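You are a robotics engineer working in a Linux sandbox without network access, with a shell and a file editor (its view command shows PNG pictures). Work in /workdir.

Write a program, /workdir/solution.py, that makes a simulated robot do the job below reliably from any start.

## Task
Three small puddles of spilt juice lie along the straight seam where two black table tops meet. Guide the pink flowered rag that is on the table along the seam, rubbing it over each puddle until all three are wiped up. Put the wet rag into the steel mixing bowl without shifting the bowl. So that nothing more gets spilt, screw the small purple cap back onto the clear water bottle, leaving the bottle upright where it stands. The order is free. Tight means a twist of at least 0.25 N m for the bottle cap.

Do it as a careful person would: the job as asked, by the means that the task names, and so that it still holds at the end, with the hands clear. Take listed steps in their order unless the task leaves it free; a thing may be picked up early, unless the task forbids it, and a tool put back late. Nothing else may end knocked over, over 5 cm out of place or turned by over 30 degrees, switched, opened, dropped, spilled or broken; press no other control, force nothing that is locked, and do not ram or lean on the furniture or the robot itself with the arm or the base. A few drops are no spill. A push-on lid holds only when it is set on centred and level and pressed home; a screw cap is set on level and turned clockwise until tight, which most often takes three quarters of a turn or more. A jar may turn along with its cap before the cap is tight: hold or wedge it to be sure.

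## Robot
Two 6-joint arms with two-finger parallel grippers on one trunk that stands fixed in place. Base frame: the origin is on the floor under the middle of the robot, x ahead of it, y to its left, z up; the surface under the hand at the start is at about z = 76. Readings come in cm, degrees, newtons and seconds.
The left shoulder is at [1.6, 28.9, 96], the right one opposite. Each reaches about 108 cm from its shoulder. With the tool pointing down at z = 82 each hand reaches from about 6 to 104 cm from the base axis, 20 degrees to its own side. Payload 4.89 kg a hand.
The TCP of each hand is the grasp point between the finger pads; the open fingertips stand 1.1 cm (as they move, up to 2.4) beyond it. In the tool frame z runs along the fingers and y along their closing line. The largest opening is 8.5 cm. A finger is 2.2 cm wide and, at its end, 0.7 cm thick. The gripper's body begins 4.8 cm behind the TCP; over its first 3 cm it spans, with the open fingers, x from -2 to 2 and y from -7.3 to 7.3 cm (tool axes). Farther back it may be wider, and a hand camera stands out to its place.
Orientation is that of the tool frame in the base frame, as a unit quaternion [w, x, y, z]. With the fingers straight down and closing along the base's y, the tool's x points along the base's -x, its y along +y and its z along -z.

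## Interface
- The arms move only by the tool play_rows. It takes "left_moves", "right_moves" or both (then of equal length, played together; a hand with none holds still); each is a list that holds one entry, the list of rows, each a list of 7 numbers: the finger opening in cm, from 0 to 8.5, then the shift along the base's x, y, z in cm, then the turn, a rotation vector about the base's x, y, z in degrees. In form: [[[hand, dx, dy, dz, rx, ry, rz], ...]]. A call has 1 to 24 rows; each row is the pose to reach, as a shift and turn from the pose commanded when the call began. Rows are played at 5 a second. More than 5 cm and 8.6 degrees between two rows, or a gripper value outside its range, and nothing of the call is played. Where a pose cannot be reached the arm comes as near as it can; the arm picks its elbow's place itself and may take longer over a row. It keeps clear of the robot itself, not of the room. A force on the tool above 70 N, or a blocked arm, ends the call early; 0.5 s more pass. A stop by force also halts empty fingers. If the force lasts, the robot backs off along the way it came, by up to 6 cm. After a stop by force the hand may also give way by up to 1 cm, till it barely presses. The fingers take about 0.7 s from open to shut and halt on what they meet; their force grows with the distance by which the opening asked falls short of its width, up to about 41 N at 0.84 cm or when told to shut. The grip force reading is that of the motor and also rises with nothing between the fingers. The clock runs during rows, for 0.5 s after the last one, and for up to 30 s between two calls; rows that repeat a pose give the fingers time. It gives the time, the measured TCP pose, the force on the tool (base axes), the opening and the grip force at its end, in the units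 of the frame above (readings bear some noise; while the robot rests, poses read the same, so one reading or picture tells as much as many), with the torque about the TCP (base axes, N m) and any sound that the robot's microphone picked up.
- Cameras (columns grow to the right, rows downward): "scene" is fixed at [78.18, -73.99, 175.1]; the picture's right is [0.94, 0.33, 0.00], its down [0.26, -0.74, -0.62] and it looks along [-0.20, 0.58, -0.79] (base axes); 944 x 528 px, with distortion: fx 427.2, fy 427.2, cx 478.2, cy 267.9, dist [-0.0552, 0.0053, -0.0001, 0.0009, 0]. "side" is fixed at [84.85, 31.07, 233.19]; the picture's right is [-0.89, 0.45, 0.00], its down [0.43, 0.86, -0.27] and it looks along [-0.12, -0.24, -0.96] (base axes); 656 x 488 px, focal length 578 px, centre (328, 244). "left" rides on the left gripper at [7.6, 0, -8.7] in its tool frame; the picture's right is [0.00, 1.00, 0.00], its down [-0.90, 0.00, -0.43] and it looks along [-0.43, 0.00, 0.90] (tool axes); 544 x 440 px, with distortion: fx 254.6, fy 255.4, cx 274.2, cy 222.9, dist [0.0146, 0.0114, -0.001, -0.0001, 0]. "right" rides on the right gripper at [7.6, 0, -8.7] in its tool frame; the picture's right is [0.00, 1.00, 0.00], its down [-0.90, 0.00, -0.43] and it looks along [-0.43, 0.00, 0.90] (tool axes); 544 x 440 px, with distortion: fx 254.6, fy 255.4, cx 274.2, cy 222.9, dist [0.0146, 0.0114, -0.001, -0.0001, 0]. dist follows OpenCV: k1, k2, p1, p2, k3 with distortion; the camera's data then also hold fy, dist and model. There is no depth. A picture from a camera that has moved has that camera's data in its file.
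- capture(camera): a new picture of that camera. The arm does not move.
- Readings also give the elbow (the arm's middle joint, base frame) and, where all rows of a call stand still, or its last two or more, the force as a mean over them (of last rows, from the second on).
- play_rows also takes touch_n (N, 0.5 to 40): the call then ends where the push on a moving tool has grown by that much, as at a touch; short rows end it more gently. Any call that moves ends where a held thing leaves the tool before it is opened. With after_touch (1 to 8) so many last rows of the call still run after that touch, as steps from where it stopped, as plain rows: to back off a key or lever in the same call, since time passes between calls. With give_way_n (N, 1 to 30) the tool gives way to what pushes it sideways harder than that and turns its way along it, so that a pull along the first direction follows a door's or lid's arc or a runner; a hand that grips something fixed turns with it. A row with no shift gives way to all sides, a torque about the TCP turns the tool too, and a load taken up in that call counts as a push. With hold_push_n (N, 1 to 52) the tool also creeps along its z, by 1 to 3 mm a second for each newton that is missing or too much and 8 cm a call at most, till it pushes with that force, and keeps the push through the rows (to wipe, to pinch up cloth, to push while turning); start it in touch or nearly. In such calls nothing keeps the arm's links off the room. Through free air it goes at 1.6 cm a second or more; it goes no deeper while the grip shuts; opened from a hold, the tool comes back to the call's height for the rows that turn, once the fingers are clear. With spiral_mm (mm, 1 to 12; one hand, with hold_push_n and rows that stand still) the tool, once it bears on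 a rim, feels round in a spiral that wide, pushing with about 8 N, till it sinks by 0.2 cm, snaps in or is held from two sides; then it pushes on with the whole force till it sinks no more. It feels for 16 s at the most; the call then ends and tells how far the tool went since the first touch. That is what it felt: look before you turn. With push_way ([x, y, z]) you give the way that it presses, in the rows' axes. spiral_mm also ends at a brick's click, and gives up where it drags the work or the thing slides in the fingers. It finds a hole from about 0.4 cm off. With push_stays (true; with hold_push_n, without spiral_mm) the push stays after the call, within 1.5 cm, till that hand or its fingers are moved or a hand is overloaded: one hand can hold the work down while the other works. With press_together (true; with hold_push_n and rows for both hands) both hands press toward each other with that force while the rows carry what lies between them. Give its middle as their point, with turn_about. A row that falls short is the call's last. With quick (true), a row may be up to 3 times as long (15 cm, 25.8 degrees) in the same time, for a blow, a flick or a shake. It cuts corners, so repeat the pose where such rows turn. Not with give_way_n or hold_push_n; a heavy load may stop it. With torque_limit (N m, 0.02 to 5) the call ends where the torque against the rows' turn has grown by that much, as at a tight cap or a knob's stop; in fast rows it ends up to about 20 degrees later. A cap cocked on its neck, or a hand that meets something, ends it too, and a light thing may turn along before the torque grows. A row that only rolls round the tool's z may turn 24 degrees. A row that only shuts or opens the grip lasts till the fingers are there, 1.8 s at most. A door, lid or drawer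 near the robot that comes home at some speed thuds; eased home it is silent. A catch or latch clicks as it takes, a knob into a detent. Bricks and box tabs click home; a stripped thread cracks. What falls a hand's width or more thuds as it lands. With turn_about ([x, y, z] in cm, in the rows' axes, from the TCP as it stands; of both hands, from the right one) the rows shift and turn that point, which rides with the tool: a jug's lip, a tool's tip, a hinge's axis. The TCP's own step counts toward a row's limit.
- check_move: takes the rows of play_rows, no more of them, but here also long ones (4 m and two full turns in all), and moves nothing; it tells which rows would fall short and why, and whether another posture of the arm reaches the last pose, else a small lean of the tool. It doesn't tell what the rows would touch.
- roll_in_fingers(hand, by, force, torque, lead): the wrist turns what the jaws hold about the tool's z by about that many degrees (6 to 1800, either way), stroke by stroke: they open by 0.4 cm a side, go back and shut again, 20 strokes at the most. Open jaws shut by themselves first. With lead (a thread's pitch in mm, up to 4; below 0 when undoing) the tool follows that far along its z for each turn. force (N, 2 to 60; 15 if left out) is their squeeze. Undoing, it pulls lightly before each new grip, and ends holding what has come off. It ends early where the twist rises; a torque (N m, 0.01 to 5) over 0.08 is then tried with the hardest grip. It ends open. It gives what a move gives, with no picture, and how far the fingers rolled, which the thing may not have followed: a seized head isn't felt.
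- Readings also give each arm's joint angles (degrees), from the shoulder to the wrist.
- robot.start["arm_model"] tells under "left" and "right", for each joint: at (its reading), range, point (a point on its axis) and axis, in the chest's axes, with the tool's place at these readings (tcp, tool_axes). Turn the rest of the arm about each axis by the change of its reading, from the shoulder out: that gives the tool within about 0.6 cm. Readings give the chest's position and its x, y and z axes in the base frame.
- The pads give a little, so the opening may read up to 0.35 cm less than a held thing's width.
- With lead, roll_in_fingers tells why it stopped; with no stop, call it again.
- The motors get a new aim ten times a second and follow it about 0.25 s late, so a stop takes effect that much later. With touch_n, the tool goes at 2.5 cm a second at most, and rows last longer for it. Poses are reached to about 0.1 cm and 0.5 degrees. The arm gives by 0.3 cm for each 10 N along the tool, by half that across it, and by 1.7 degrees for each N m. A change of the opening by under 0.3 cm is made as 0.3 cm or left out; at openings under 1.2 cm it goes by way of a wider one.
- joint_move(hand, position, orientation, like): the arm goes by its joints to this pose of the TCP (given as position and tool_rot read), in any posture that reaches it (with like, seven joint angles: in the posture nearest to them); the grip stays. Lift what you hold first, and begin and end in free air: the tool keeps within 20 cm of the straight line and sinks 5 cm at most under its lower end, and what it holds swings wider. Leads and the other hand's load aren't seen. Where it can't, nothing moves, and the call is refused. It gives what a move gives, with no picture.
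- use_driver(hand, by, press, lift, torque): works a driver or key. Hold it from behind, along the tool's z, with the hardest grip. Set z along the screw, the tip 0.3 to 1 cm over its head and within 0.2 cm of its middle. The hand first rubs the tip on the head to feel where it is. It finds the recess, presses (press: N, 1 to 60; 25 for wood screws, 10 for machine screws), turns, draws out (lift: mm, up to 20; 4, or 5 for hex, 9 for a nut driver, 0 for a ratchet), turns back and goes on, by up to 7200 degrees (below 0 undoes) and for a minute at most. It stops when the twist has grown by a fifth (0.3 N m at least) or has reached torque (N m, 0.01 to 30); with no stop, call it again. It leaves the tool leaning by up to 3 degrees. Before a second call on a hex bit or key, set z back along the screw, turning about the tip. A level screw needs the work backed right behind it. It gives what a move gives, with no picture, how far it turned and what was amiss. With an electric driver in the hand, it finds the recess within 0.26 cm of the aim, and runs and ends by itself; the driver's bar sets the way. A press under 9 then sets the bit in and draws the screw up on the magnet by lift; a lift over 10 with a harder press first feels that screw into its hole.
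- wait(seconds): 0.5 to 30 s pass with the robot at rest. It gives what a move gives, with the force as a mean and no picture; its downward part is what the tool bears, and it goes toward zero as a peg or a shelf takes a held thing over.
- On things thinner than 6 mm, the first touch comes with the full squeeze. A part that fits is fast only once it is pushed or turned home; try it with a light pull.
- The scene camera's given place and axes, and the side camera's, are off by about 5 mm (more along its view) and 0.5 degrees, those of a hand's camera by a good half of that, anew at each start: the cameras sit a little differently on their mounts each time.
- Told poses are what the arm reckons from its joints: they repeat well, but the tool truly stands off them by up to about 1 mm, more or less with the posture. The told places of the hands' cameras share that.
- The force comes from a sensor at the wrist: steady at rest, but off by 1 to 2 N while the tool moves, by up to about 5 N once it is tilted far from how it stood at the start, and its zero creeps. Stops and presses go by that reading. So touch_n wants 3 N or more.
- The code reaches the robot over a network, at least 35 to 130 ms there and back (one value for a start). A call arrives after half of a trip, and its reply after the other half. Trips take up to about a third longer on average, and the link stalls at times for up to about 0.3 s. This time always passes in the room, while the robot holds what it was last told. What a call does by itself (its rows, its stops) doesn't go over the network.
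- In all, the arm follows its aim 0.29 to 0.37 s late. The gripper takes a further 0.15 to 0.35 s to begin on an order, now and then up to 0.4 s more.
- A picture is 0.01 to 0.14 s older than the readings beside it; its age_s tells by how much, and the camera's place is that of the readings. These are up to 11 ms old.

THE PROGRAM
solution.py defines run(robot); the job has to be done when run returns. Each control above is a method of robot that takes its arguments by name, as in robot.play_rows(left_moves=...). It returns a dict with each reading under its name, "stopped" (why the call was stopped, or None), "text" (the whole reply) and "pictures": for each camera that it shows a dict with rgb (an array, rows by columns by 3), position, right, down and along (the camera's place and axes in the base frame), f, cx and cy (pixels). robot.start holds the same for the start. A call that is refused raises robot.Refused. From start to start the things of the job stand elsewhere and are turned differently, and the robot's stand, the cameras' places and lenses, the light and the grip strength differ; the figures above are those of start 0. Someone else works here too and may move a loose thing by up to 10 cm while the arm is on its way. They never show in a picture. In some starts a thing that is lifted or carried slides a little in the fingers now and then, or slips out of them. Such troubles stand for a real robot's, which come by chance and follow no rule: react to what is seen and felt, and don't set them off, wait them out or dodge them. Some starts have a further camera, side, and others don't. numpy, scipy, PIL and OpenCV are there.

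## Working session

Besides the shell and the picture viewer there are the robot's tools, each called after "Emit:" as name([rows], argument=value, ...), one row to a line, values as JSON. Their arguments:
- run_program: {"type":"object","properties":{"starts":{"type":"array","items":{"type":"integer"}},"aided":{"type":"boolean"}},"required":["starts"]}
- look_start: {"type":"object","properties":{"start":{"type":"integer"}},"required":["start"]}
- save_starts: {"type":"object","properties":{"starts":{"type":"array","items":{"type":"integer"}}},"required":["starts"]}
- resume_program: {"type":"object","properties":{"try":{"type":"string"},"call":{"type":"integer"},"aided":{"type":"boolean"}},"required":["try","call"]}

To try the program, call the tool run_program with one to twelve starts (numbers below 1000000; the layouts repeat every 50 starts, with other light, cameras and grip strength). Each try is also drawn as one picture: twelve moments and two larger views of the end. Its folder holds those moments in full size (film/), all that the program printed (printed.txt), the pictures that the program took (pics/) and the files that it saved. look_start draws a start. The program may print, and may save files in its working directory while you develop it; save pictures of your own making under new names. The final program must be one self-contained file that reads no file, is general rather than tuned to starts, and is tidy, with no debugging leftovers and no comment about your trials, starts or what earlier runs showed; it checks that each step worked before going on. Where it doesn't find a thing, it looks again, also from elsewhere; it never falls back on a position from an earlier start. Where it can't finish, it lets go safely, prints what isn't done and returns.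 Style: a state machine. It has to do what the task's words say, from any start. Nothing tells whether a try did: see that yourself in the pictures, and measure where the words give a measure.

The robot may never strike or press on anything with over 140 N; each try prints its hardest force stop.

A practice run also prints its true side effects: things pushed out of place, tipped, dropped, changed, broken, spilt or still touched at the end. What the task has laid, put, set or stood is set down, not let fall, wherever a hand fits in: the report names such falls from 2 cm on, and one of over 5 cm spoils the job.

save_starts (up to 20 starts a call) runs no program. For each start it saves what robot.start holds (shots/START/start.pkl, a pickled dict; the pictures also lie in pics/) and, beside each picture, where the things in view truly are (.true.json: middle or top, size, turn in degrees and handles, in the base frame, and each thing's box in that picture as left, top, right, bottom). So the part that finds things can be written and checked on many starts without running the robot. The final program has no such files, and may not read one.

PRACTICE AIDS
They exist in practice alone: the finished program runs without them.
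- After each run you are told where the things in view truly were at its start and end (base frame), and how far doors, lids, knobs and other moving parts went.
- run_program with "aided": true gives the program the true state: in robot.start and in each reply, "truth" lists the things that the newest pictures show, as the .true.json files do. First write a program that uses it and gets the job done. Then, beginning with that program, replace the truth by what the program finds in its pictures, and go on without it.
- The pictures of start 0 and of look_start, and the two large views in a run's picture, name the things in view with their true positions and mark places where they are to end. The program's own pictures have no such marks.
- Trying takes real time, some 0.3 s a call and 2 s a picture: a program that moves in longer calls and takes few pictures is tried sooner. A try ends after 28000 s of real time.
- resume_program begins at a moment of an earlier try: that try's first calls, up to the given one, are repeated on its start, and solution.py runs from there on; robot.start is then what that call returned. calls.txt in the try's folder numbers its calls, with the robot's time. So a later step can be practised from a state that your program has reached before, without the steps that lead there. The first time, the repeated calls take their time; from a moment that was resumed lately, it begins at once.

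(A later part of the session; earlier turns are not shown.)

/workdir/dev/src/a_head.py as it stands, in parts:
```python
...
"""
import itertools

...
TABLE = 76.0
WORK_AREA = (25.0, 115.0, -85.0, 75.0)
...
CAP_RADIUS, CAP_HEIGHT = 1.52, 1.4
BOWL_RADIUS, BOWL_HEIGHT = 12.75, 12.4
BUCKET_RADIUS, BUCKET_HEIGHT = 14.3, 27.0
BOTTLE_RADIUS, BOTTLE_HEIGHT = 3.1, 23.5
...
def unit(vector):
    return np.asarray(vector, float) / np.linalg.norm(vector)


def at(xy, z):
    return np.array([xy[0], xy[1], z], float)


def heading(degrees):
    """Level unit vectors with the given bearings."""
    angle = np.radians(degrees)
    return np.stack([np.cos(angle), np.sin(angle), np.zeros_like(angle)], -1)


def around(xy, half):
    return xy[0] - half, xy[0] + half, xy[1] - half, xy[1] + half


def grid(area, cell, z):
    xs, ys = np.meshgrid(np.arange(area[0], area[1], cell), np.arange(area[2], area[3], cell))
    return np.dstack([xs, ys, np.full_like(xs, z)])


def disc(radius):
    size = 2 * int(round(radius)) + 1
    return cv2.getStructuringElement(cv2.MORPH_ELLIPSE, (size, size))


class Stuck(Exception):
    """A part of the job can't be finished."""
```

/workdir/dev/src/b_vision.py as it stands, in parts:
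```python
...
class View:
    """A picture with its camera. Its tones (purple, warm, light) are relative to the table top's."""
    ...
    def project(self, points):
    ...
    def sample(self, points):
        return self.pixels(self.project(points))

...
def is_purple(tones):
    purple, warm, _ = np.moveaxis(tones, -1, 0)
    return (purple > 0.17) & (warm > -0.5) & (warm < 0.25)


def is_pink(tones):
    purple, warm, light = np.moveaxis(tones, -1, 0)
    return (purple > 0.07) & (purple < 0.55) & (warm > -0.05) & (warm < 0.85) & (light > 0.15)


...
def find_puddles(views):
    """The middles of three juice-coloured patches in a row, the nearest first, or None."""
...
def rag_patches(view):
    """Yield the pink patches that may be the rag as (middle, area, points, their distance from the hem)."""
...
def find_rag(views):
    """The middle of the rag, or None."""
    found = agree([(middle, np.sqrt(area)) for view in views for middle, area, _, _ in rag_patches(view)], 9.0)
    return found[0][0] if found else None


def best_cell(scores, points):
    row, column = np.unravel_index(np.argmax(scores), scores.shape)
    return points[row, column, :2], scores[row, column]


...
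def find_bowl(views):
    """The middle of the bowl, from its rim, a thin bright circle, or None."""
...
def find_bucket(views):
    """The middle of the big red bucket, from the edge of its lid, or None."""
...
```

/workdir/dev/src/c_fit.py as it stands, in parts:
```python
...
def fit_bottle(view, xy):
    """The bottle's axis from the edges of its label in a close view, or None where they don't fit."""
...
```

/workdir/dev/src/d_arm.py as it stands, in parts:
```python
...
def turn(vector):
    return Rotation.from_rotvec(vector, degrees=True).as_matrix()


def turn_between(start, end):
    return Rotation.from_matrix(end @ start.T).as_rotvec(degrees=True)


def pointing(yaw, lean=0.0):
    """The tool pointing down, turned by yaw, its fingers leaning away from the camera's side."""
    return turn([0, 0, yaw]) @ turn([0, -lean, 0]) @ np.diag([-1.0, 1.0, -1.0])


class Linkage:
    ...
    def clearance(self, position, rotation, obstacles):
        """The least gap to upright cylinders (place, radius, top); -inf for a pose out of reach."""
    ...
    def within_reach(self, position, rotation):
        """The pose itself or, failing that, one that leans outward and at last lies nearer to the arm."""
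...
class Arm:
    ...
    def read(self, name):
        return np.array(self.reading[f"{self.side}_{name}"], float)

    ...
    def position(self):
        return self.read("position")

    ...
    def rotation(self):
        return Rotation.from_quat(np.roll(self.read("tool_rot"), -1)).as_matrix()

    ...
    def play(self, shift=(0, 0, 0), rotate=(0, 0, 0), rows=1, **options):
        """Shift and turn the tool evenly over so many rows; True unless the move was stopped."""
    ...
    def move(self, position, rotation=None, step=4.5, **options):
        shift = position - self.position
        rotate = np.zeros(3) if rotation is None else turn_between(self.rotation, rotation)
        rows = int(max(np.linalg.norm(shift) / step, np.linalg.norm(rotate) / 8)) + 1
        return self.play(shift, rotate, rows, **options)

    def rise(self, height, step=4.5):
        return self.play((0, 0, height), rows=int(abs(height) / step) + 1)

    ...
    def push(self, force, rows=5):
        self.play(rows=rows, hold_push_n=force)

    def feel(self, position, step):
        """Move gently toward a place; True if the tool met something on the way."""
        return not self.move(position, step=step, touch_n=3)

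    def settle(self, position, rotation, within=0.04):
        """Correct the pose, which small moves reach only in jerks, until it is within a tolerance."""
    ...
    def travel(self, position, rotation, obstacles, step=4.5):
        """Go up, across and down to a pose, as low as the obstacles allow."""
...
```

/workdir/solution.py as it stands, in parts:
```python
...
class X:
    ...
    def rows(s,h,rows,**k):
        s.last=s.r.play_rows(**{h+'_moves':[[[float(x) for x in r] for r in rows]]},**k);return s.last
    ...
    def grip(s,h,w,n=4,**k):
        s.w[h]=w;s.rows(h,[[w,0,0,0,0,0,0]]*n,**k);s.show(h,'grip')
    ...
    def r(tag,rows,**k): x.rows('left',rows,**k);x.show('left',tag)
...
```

```bash
cd /workdir/dev; cat >> src/c_fit.py <<'E'
def cap_in_hand(view, position, rotation):
    """The purple patch between the fingers as (column, row, size) in pixels, or None."""
    column, row = view.project(position + rotation[:, 2] * 1.7)
    count, _, stats, middles = cv2.connectedComponentsWithStats(is_purple(view.tones).astype(np.uint8))
    for label in np.argsort(-stats[:, cv2.CC_STAT_AREA]):
        area = stats[label, cv2.CC_STAT_AREA]
        if label and 1000 < area < 6000 and np.hypot(*(middles[label] - (column, row))) < 45:
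            return np.r_[middles[label], np.sqrt(area)]
    return None


def bare_table(view, points):
    """Which points of a grid show nothing but table top."""
    tones = view.sample(points)
    light = np.nan_to_num(tones[..., 2]).astype(np.float32)
    even = abs(light - cv2.GaussianBlur(light, (0, 0), 4)) < 0.2
    return even & (abs(tones[..., 0]) < 0.08) & (abs(tones[..., 1]) < 0.25) & (abs(tones[..., 2]) < 0.6)


def juice_left(view, ends):
    """The area of juice in a strip along a line, or None where too much of the strip is hidden."""
    way = unit(ends[1] - ends[0])
    along, across = np.meshgrid(np.arange(0, np.linalg.norm(ends[1] - ends[0]), 0.2), np.arange(-5, 5, 0.2))
    xy = ends[0] + along[..., None] * way + across[..., None] * [-way[1], way[0]]
    tones = view.sample(np.dstack([xy, np.full_like(along, TABLE)]))
    plain = abs(tones[..., 0]) < 0.15
    if plain.mean() < 0.9:
        return None
    warm, light = (tones[..., index] - np.median(tones[..., index][plain]) for index in (1, 2))
    wet = plain & ((warm > 0.2) | (light > 0.55))
    return cv2.morphologyEx(wet.astype(np.uint8), cv2.MORPH_OPEN, disc(3)).sum() * 0.2 ** 2


E
cat > src/e_job.py <<'E'
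# ---------------------------------------------------------------- the job

class State(enum.Enum):
    """Each state is carried out by the Job's method of the same name, which returns the next state."""
    SURVEY = enum.auto()
    TAKE_RAG = enum.auto()
    WIPE = enum.auto()
    CHECK_SEAM = enum.auto()
    STOW_RAG = enum.auto()
    FIND_BOTTLE = enum.auto()
    FIND_CAP = enum.auto()
    SHIFT_CAP = enum.auto()
    TAKE_CAP = enum.auto()
    AIM_CAP = enum.auto()
    SEAT_CAP = enum.auto()
    START_THREAD = enum.auto()
    RUN_DOWN = enum.auto()
    TIGHTEN = enum.auto()
    DONE = enum.auto()


RAG_STATES = (State.TAKE_RAG, State.WIPE, State.CHECK_SEAM, State.STOW_RAG)
MOST_VISITS = 8
GIVE = 0.06          # how far the arm's aim lies beyond the tool for each N that it pushes
FINGERTIPS = 2.3     # how far the nearly shut fingers reach beyond the TCP
FRONT_YAW = 90.0     # the hand camera is then on the bottle's free side, toward the middle of the table
TIGHT = 0.25


class Job:
    def __init__(self, robot):
        self.robot = robot
        reading = dict(robot.start)
        self.left, self.right = Arm(robot, "left", reading), Arm(robot, "right", reading)
        self.fixed = [name for name in robot.start["pictures"] if name not in ("left", "right")]
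        self.puddles = self.rag = self.bowl = self.bucket = self.cap = self.bottle = None
        self.todo = {"wipe": "the puddles are not wiped up", "stow": "the rag is not in the bowl",
                     "screw": "the cap is not screwed tight onto the bottle"}

    def run(self):
        state, visits = State.SURVEY, collections.Counter()
        while state is not State.DONE:
            visits[state] += 1
            try:
                if visits[state] > MOST_VISITS:
                    raise Stuck("it failed again and again")
                state = getattr(self, state.name.lower())()
            except (Stuck, self.robot.Refused) as trouble:
                print(f"Giving up at {state.name}: {trouble}")
                self.let_go()
                state = State.FIND_BOTTLE if state in RAG_STATES else State.DONE
        print("Not done: " + "; ".join(self.todo.values()) if self.todo else "The job is done.")

    # ------------------------------------------------------------ shared steps

    def look(self, *cameras):
        return [View(self.robot.capture(camera=name)["pictures"][name]) for name in cameras]

    @property
    def obstacles(self):
        shapes = ((self.bucket, BUCKET_RADIUS, BUCKET_HEIGHT + 0.5), (self.bucket, 9.0, BUCKET_HEIGHT + 3),
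                  (self.bowl, BOWL_RADIUS + 0.3, BOWL_HEIGHT), (self.bottle, BOTTLE_RADIUS, BOTTLE_HEIGHT))
        return [(place, radius, TABLE + height) for place, radius, height in shapes if place is not None]

    def send(self, arm, position, rotation, step=4.5):
        return arm.travel(position, rotation, self.obstacles, step)

    def park(self, arm):
        self.send(arm, at(arm.linkage.base + [32, 0], TABLE + 48), pointing(0))

    def other(self, arm):
        return self.right if arm is self.left else self.left

    def search(self, finder, what, views, arms):
        """Find a thing in the views or else from one lookout after another."""
        found = finder(views)
        for arm, (ahead, inward), yaw in itertools.product(arms, ((45, 25), (68, 25), (68, 0), (45, 0)), (0, 90)):
            if found is not None:
                break
            self.park(self.other(arm))
            base = arm.linkage.base
            self.send(arm, at(base + [ahead, -inward * np.sign(base[1])], TABLE + 40), pointing(yaw))
            found = finder(self.look(arm.side, *self.fixed))
        if found is None:
            raise Stuck(f"{what} can't be found")
        return found

    def best_grip(self, arm, place, leans, yaws, room):
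        """The least leaning hand pose that has so much room over a place on the table, or None."""
        for lean in leans:
            options = [(arm.linkage.clearance(at(place, TABLE + 1) - 1.6 * tool[:, 2], tool, self.obstacles), tool)
                       for yaw in yaws for tool in ([pointing(yaw, lean), pointing(yaw, -lean)] if lean else
                                                    [pointing(yaw)])]
            gap, tool = max(options, key=lambda option: min(option[0], room + 3))
            if gap > room:
                return tool
        return None

    def let_go(self):
        for arm in (self.left, self.right):
            try:
                self.park(arm)
            except (Stuck, self.robot.Refused) as trouble:
                print(f"The {arm.side} hand can't be cleared: {trouble}")

    # ------------------------------------------------------------ states: looking round

    def survey(self):
        views = [View(picture) for picture in self.robot.start["pictures"].values()]
        self.bucket = find_bucket(views)
        self.park(self.left)
        views += self.look("left")
        self.bucket = find_bucket(views)
        self.bowl = self.search(find_bowl, "the bowl", views, [self.right, self.left])
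        self.puddles, self.rag = find_puddles(views), find_rag(views)
        return State.TAKE_RAG

    # ------------------------------------------------------------ states: the rag

    def holds_rag(self):
        return self.right.opening == 0 and self.right.width > 0.12

    def seam(self):
        """The ends of a stroke over all the puddles, the far one first, and the way across it to the left."""
        way = unit(self.puddles[-1] - self.puddles[0])
        return np.array([self.puddles[-1] + 7 * way, self.puddles[0] - 6 * way]), np.array([-way[1], way[0]])

    def take_rag(self):
        arm = self.right
        arm.opening = 6.0
        if self.puddles is None:
            self.puddles = self.search(find_puddles, "the puddles", self.look("right", *self.fixed), [arm])
        if self.rag is None:
            self.rag = self.search(find_rag, "the rag", self.look("right", *self.fixed), [arm, self.left])
        self.park(self.left)
        self.send(arm, at(self.rag - [4, 0], TABLE + 26), pointing(0))
        seen = list(rag_patches(*self.look("right")))
        self.rag = None
        if not seen:
            return State.TAKE_RAG
        middle, _, points, inset = max(seen, key=lambda patch: patch[1])
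        inner = points[inset >= min(3.0, inset.max()), :2]
        for place in inner[np.argsort(np.linalg.norm(inner - middle, axis=1))][::25]:
            tool = self.best_grip(arm, place, (0, 10, 20), (0, 45, 90, 135), 2.0)
            if tool is not None:
                break
        else:
            raise Stuck("the rag lies where the hand can't get at it")
        self.send(arm, at(place, TABLE + 9), tool)
        if is_pink(self.look("right")[0].sample(grid(around(place, 3), 0.3, TABLE + 1.5))).mean() < 0.5:
            return State.TAKE_RAG
        arm.move(at(place, TABLE + 6), tool)
        arm.move(at(place, TABLE), step=1.0, touch_n=4)
        arm.push(6, rows=4)
        arm.opening = 0
        arm.push(6, rows=8)
        arm.move(*arm.linkage.within_reach(at(place, TABLE + 22), tool), step=3.0)
        if not self.holds_rag():
            return State.TAKE_RAG
        return State.WIPE if "wipe" in self.todo else State.STOW_RAG

    def wipe(self):
        arm, tool = self.right, pointing(90)
        ends, across = self.seam()
        self.send(arm, at(ends[0], TABLE + 27), tool)
        bowl = find_bowl(self.look("right", "scene"))
        self.bowl = self.bowl if bowl is None else bowl
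        lanes = [lane for lane in np.arange(-3, 3.1, 0.5)
                 if min(arm.linkage.clearance(at(place + lane * across, TABLE + 2.5), tool, self.obstacles)
                        for place in np.linspace(*ends, 8)) > 1.5]
        if not lanes:
            raise Stuck("there is no room for the hand along the seam")
        for stroke, wish in enumerate((0, 0, -1.5, 1.5, 0, 0)):
            if not self.holds_rag():
                arm.rise(20)
                return State.TAKE_RAG
            lane = min(lanes, key=lambda free: abs(free - wish))
            start, end = (ends[::-1] if stroke % 2 else ends) + lane * across
            if stroke == 0:
                arm.move(at(start, TABLE + 5.5), tool, step=3.5)
                arm.move(at(start, TABLE), step=1.0, touch_n=4)
            for place in (start, end):
                if np.linalg.norm(place - arm.position[:2]) > 0.7:
                    arm.move(at(place, arm.position[2]), step=1.5, hold_push_n=8)
        arm.rise(20, step=3.5)
        return State.CHECK_SEAM

    def check_seam(self):
        ends, across = self.seam()
        self.send(self.right, at(ends.mean(0) + 14 * across, TABLE + 34), pointing(90))
        left = juice_left(self.look("right")[0], ends)
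        if left is not None and left < 0.5:
            del self.todo["wipe"]
        if not self.holds_rag():
            return State.TAKE_RAG
        return State.WIPE if "wipe" in self.todo else State.STOW_RAG

    def stow_rag(self):
        arm, tool = self.right, pointing(90)
        for height in (33, 26):
            self.send(arm, at(self.bowl, TABLE + height), tool, step=3.5)
            bowl = self.search(find_bowl, "the bowl", self.look("right", "scene"), [arm])
            moved, self.bowl = np.linalg.norm(bowl - self.bowl), bowl
            if moved > 1.5:
                return State.STOW_RAG
        if self.holds_rag():
            arm.move(at(self.bowl, TABLE + 7), tool, step=2.0, touch_n=4)
            arm.grip(5.0)
            arm.move(at(self.bowl, TABLE + 30), step=3.0)
        arm.grip(8.5)
        pieces = [points[:, :2] for _, _, points, _ in rag_patches(*self.look("right"))]
        if pieces and np.linalg.norm(np.vstack(pieces) - self.bowl, axis=1).max() < BOWL_RADIUS + 7:
            del self.todo["stow"]
            return State.FIND_BOTTLE
        return State.TAKE_RAG

    # ------------------------------------------------------------ states: the cap

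    def find_bottle(self):
        arm = self.left
        arm.opening = 8.5
        self.park(self.right)
        guess = self.search(find_bottle, "the bottle", self.look("left", *self.fixed), [arm])
        self.send(arm, at(guess - 14 * heading(FRONT_YAW)[:2], TABLE + 36), pointing(FRONT_YAW))
        self.bottle = find_bottle(self.look("left"))
        return State.FIND_BOTTLE if self.bottle is None else State.FIND_CAP

    def upright_yaw(self, place, room):
        """A yaw from which the left hand can turn a quarter round upright over a place, or None."""
        def gap(yaw):
            return self.left.linkage.clearance(at(place, TABLE + 2.3), pointing(yaw), self.obstacles)
        return next((yaw for yaw in (0, 80, 40) if all(gap(yaw + more) > room for more in (0, 45, 90))), None)

    def find_cap(self):
        self.views = self.look("left", "right", *self.fixed)
        self.cap = self.search(find_cap, "the cap", self.views, [self.left, self.right])
        return State.SHIFT_CAP if self.upright_yaw(self.cap, 3.5) is None else State.TAKE_CAP

    def grasp_cap(self, arm, tool):
        """Look at the cap from just above, feel for the table beside it and shut the fingers on it."""
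        self.park(self.other(arm))
        arm.opening = 5.2
        self.send(arm, at(self.cap, TABLE + 1) - 7 * tool[:, 2], tool)
        seen = find_cap(self.look(arm.side))
        if seen is None or np.linalg.norm(seen - self.cap) > 2:
            return False
        self.cap = seen
        aim = at(seen, TABLE + 0.5) - 1.6 * tool[:, 2]
        arm.move(aim + [0, 0, 2.3], tool)
        arm.move(aim + [0, 0, 0.7], step=0.5, touch_n=3)
        if not arm.feel(aim - [0, 0, 1.2], step=0.2) or arm.position[2] > aim[2] + 0.9:
            arm.rise(6)
            return False
        self.table = arm.position[2] - 2.0
        arm.rise(0.42)
        arm.grip(0)
        if not self.holds_cap(arm):
            arm.grip(5.2)
            arm.rise(6)
        return self.holds_cap(arm)

    @staticmethod
    def holds_cap(arm):
        return arm.opening == 0 and abs(arm.width - 2 * CAP_RADIUS) < 0.35

    def free_spots(self):
        """Bare places on the table, among the things known to be on it, the handiest first."""
        points = grid(WORK_AREA, 0.5, TABLE)
        known = [place for place in (self.bowl, self.bucket, self.bottle, self.cap) if place is not None]
        known += [] if self.puddles is None else list(self.puddles)
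        corners = np.round((np.array(known) - points[0, 0, :2]) / 0.5).astype(np.int32)
        among = cv2.dilate(cv2.fillConvexPoly(np.zeros(points.shape[:2], np.uint8), cv2.convexHull(corners), 1), disc(8))
        votes = sum(cv2.erode(bare_table(view, points).astype(np.uint8), disc(9)) for view in self.views)
        spots = points[::4, ::4][((votes >= 1) & (among > 0))[::4, ::4], :2]
        return spots[np.argsort(np.linalg.norm(spots - self.cap, axis=1))]

    def shift_cap(self):
        """Move the cap to where the left hand can take it upright."""
        for arm, leans in ((self.right, (0, 12, 22, 30)), (self.left, (15, 30))):
            tool = self.best_grip(arm, self.cap, leans, range(0, 166, 15), 2.5)
            if tool is not None:
                break
        else:
            raise Stuck("the cap lies where no hand can get at it")
        for spot in self.free_spots():
            yaw = self.upright_yaw(spot, 5.0)
            if yaw is not None:
                turns = [turn([0, 0, angle]) @ tool for angle in (0, 30, -30, 60, -60, 90, -90)]
                ends = [end for end in turns if end[1, 0] < 0.2 and arm.linkage.clearance(
                    at(spot, TABLE + 1) - 1.6 * end[:, 2], end, self.obstacles) > 3]
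                if ends:
                    break
        else:
            raise Stuck("there is no free place to take the cap from")
        if not self.grasp_cap(arm, tool):
            return State.FIND_CAP
        start, goal = arm.position, at(spot - 1.6 * ends[0][:2, 2], arm.position[2])
        swing = turn_between(tool, ends[0])
        for lift in (3.5, 8, 12, 17):
            if all(arm.linkage.clearance(start + part * (goal - start) + [0, 0, lift], turn(part * swing) @ tool,
                                         self.obstacles) > 2 for part in np.linspace(0.1, 0.9, 9)):
                break
        arm.rise(lift, step=2.0)
        arm.move(goal + [0, 0, lift], ends[0], step=3.0)
        if self.holds_cap(arm):
            arm.move(goal + [0, 0, 1.5], step=2.0)
            arm.feel(goal - [0, 0, 1.0], step=0.2)
        held = self.holds_cap(arm)
        arm.grip(5.2)
        arm.rise(6)
        self.cap = spot
        return State.TAKE_CAP if held else State.FIND_CAP

    def take_cap(self):
        """Grasp the cap twice, crosswise, which centres it in the hand."""
        arm, yaw = self.left, self.upright_yaw(self.cap, 3.0)
        if yaw is None or not self.grasp_cap(arm, pointing(yaw)):
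            return State.FIND_CAP
        middle = arm.position + 1.7 * arm.rotation[:, 2]
        place = at(middle, arm.position[2])
        arm.grip(4.2)
        arm.move(place, pointing(yaw + 90))
        arm.settle(place, pointing(yaw + 90), within=0.08)
        arm.grip(0)
        if not self.holds_cap(arm):
            arm.grip(5.2)
            arm.rise(6)
            return State.FIND_CAP
        offset = (middle - arm.position) @ arm.rotation[:, 0]
        self.mouth = np.array([offset, 0, arm.position[2] - self.table])
        self.as_taken = cap_in_hand(*self.look("left"), arm.position, arm.rotation)
        self.taken_at = arm.position, arm.rotation
        arm.rise(4, step=2.0)
        return State.AIM_CAP if self.holds_cap(arm) else State.FIND_CAP

    def aim_cap(self):
        """Find the bottle's axis from several yaws, which cancels the error in the hand camera's mounting."""
        arm = self.left
        height = self.table + BOTTLE_HEIGHT + self.mouth[2] + 1.0
        self.send(arm, at(self.bottle - 4 * heading(FRONT_YAW)[:2], height), pointing(FRONT_YAW), step=3.5)
        if not self.holds_cap(arm):
            return State.FIND_CAP
        view, = self.look("left")
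        guess = fit_bottle(view, self.bottle)
        if guess is None:
            self.bottle = self.search(find_bottle, "the bottle", [view] + self.look(*self.fixed), [arm])
            return State.AIM_CAP
        equations, places = [], []
        for yaw in FRONT_YAW + np.array([-70, -25, 25, 70]):
            arm.move(*arm.linkage.within_reach(at(guess, height), pointing(yaw)))
            view, = self.look("left")
            place = fit_bottle(view, guess)
            DEBUG("fit", yaw, place, cap_in_hand(view, arm.position, arm.rotation), self.as_taken)
            if place is not None:
                equations.append(np.c_[np.eye(2), pointing(yaw)[:2, :2]])
                places.append(place)
        if len(places) < 3:
            return State.AIM_CAP
        solution = np.linalg.lstsq(np.vstack(equations), np.concatenate(places), rcond=None)[0]
        DEBUG("bottle", solution, np.vstack(equations) @ solution - np.concatenate(places), self.mouth, self.table)
        self.bottle = solution[:2]
        return State.SEAT_CAP if self.holds_cap(arm) else State.FIND_CAP

    def seat_cap(self):
        """Lower the cap onto the neck. Where it lands on the rim, try the likeliest place not yet tried."""
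        arm, tool = self.left, pointing(FRONT_YAW + 40)
        rim = self.table + BOTTLE_HEIGHT
        places = grid(around(self.bottle, 0.45), 0.01, rim)[..., :2]
        belief = np.exp(-np.linalg.norm(places - self.bottle, axis=-1) / 0.07)
        for _ in range(25):
            chances = cv2.filter2D(belief, -1, disc(5).astype(float))
            target, _ = best_cell(chances, places)
            over = at(target, rim + 0.35) - tool @ self.mouth
            arm.move(over, tool)
            arm.settle(over, tool)
            arm.feel(arm.position - [0, 0, 1.5], step=0.1)
            mouth = arm.position + arm.rotation @ self.mouth
            DEBUG("peck", target - self.bottle, mouth - at(self.bottle, rim))
            if not self.holds_cap(arm):
                return State.FIND_CAP
            if mouth[2] < rim - 0.5:
                self.axis = mouth[:2]
                return State.START_THREAD
            belief *= 1 - 0.9 * np.exp(-(np.linalg.norm(places - mouth[:2], axis=-1) / 0.06) ** 4)
            arm.rise(0.35)
        arm.rise(0.6)
        return State.AIM_CAP

    def start_thread(self):
        arm = self.left
        arm.push(12, rows=8)
        self.seated = arm.position[2] + self.mouth[2]
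        arm.play(rotate=(0, 0, -80), rows=16, hold_push_n=12, torque_limit=0.15)
        self.turned = 80
        arm.push(1.5, rows=6)
        arm.grip(3.8)
        self.top = arm.position[2] - self.mouth[2] + CAP_HEIGHT
        arm.move(*arm.linkage.within_reach(at(self.axis, self.top + FINGERTIPS + 0.5), arm.rotation))
        return State.RUN_DOWN

    def press_on_cap(self, yaw, forces):
        """Set the fingertips on the cap's top and lean on it, upright, so that the table holds the bottle."""
        arm, tool = self.left, pointing(yaw)
        arm.grip(1.5)
        over = at(self.axis, self.top + FINGERTIPS + 0.4)
        arm.move(*arm.linkage.within_reach(over, tool))
        arm.settle(*arm.linkage.within_reach(over, tool), within=0.06)
        slack = arm.twist
        if not arm.feel(arm.position - [0, 0, 1.5], step=0.15):
            raise Stuck("the cap is not where it was set on")
        for force in forces:
            arm.push(force, rows=8)
            self.straighten(force)
        return slack

    def straighten(self, force):
        """Take out the lean and the sideways shift that a push bends into the arm."""
        arm = self.left
        lean = np.cross(arm.rotation[:, 2], [0, 0, -1])
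        shift = at(self.axis - (arm.position + FINGERTIPS * arm.rotation[:, 2])[:2], 0)
        arm.play(shift, np.degrees(lean), rows=3, hold_push_n=force, turn_about=[0, 0, -FINGERTIPS])

    def stop_pressing(self):
        arm = self.left
        self.top = arm.position[2] - FINGERTIPS
        arm.push(2, rows=8)
        arm.rise(0.6, step=0.3)

    def run_down(self):
        arm = self.left
        slack = self.press_on_cap(FRONT_YAW + 70, [20])
        snug = False
        for _ in range(4):
            before = arm.rotation
            snug = not arm.play(rotate=(0, 0, -35), rows=7, hold_push_n=20, torque_limit=0.1)
            self.turned -= turn_between(before, arm.rotation)[2]
            snug = snug or arm.twist - slack > 0.1
            if snug:
                break
        DEBUG("run down", self.turned, arm.twist - slack)
        self.stop_pressing()
        return State.TIGHTEN if snug else State.RUN_DOWN

    def tighten(self):
        arm, force = self.left, 47
        slack = self.press_on_cap(FRONT_YAW + 20, [15, 32, force])
        twists = []
        for _ in range(8):
            arm.play(rotate=(0, 0, -5), rows=3, hold_push_n=force)
            twists.append(arm.twist - slack)
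            if twists[-1] > TIGHT + 0.07:
                break
        DEBUG("twists", np.round(twists, 3))
        self.stop_pressing()
        if max(twists) < TIGHT + 0.03:
            return State.TIGHTEN
        del self.todo["screw"]
        arm.move(arm.position - 10 * heading(FRONT_YAW) + [0, 0, 1])
        self.park(arm)
        return State.DONE


def run(robot):
    Job(robot).run()
E
sed -i 's/^import itertools/import collections\nimport enum\nimport itertools/' src/a_head.py
cat > src/z_debug.py <<'E'


# ======== development footer
np.set_printoptions(suppress=True, precision=3, linewidth=250)
_log = open("log.txt", "w")
def DEBUG(*a):
    print(*a, file=_log, flush=True)
class _Spy:
    def __init__(s, r):
        s.r, s.start, s.Refused, s.n = r, r.start, r.Refused, 0
    def capture(s, camera):
        o = s.r.capture(camera=camera); s.n += 1
        DEBUG(f"[{s.n}] capture {camera}", *[(t['name'][:12], t['centre'], t.get('yaw'), t.get('tilt')) for t in o.get('truth', []) if t['name'][:3] in ('spa', 'ste', 'wat', 'bot')])
        return o
    def wait(s, **k):
        s.n += 1
        return s.r.wait(**k)
    def play_rows(s, **k):
        o = s.r.play_rows(**k); s.n += 1
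        h = 'left' if 'left_moves' in k else 'right'; rows = k[h + '_moves'][0]
        R = Rotation.from_quat(np.roll(o[h + '_tool_rot'], -1)).as_matrix()
        DEBUG(f"[{s.n}] {o['time_s']:.1f} {h[0]} {len(rows)}x{np.round(rows[-1], 2).tolist()}", {a: b for a, b in k.items() if 'moves' not in a} or '', '->', o[h + '_position'],
              f"yaw {np.degrees(np.arctan2(-R[1, 0], -R[0, 0])):.1f} lean {np.round(np.degrees(R[:2, 2]), 1).tolist()} F", o[h + '_contact_force'], 'T', o[h + '_ft_torque'], 'w', o[h + '_width'], 'g', o[h + '_grip_force'],
              'STOP ' + o['stopped'][:110] if o['stopped'] else '', *[(a, b) for a, b in o.items() if 'sound' in a and b],
              *[l for l in o['text'].split('\n') if 'short' in l or 'hear' in l or 'sound' in l])
        return o
def _wrap(name):
    f = getattr(Job, name)
    def g(self):
        DEBUG('=====', name)
        return f(self)
    setattr(Job, name, g)
for _s in State:
    if hasattr(Job, _s.name.lower()): _wrap(_s.name.lower())
E
cat > build.sh <<'E'
#!/bin/bash
# usage: build.sh clean | build.sh debug [extra.py]
cd /workdir/dev
if [ "$1" = clean ]; then cat src/[a-e]_*.py | grep -v '^ *DEBUG(' > ../solution.py
else cat src/[a-e]_*.py src/z_debug.py > ../solution.py
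 [ -n "$2" ] && cat "$2" >> ../solution.py
 cat >> ../solution.py <<'F'
def run(robot):
    j = Job(_Spy(robot))
    if 'PREPARE' in globals(): PREPARE(j)
    j.run()
F
fi
python3 -c "import ast;ast.parse(open('../solution.py').read())" && wc -l ../solution.py
E
chmod +x build.sh
cat > x_caponly.py <<'E'
def _skip(self):
    self.todo.pop('wipe'); self.todo.pop('stow')
    return State.FIND_BOTTLE
Job.take_rag = _skip
E
./build.sh debug x_caponly.py
```

```text
1045 ../solution.py
```

Emit:
run_program(starts=[2,8], aided=true)

```text
start 2: the program ran to its end; ended at 172 s after 100 calls; force stops 0; side effects: none; picture: runs/012_start2/film.png
truly, at the start (base frame, cm): spare flowered rag middle [91.3, -42.1, 76.7], its own corners [[92.7, -27.9, 76.1], [85.5, -42.9, 76.2], [89.2, -55.9, 76.2], [94.5, -40.6, 78.5]], 41% lying open; steel mixing bowl middle [63.2, -7.7, 82.2], turned 13.0 degrees; water bottle middle [87.2, 41.1, 87.8], turned 38.0 degrees; bucket lid middle [55.6, 50.3, 103.8], turned 90.0 degrees; bottle cap middle [57.0, 22.0, 76.7], turned 90.0 degrees
truly, at the end (base frame, cm): spare flowered rag middle [91.3, -42.1, 76.7], its own corners [[92.7, -27.9, 76.1], [85.5, -42.9, 76.2], [89.2, -55.9, 76.2], [94.5, -40.6, 78.5]], 41% lying open; steel mixing bowl middle [63.2, -7.7, 82.2], turned 13.0 degrees; water bottle middle [87.4, 41.1, 87.8], turned 25.0 degrees; bucket lid middle [55.6, 50.3, 103.8], turned 90.0 degrees; red bucket middle [55.6, 50.3, 88.8], turned 90.0 degrees
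truly, parts that move: carton lid turns from 0 (shut) to 115 (open) degrees: -0 at the start, -0 to -0 on the way, -0 at the end
The job is done.

start 8: the program ran to its end; ended at 200 s after 122 calls; force stops 0; side effects: none; picture: runs/012_start8/film.png
truly, at the start (base frame, cm): spare flowered rag middle [96.3, -37.1, 76.7], its own corners [[97.7, -22.9, 76.1], [90.5, -37.9, 76.2], [94.2, -50.9, 76.2], [99.5, -35.6, 78.5]], 41% lying open; steel mixing bowl middle [64.7, 0.1, 82.2], turned 142.0 degrees; water bottle middle [92.2, 46.1, 87.8], turned 38.0 degrees; bucket lid middle [60.6, 55.3, 103.8], turned 90.0 degrees; bottle cap middle [62.0, 27.0, 76.7], turned 90.0 degrees; red bucket middle [60.6, 55.3, 88.8], turned 90.0 degrees
truly, at the end (base frame, cm): spare flowered rag middle [96.3, -37.1, 76.7], its own corners [[97.7, -22.9, 76.1], [90.5, -37.9, 76.2], [94.2, -50.9, 76.2], [99.5, -35.6, 78.5]], 41% lying open; steel mixing bowl middle [64.7, 0.1, 82.2], turned 142.0 degrees; water bottle middle [92.2, 45.9, 87.8], turned 33.0 degrees; bucket lid middle [60.6, 55.3, 103.8], turned 90.0 degrees
truly, parts that move: carton lid turns from 0 (shut) to 115 (open) degrees: -0 at the start, -0 to -0 on the way, -0 at the end
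The job is done.
```

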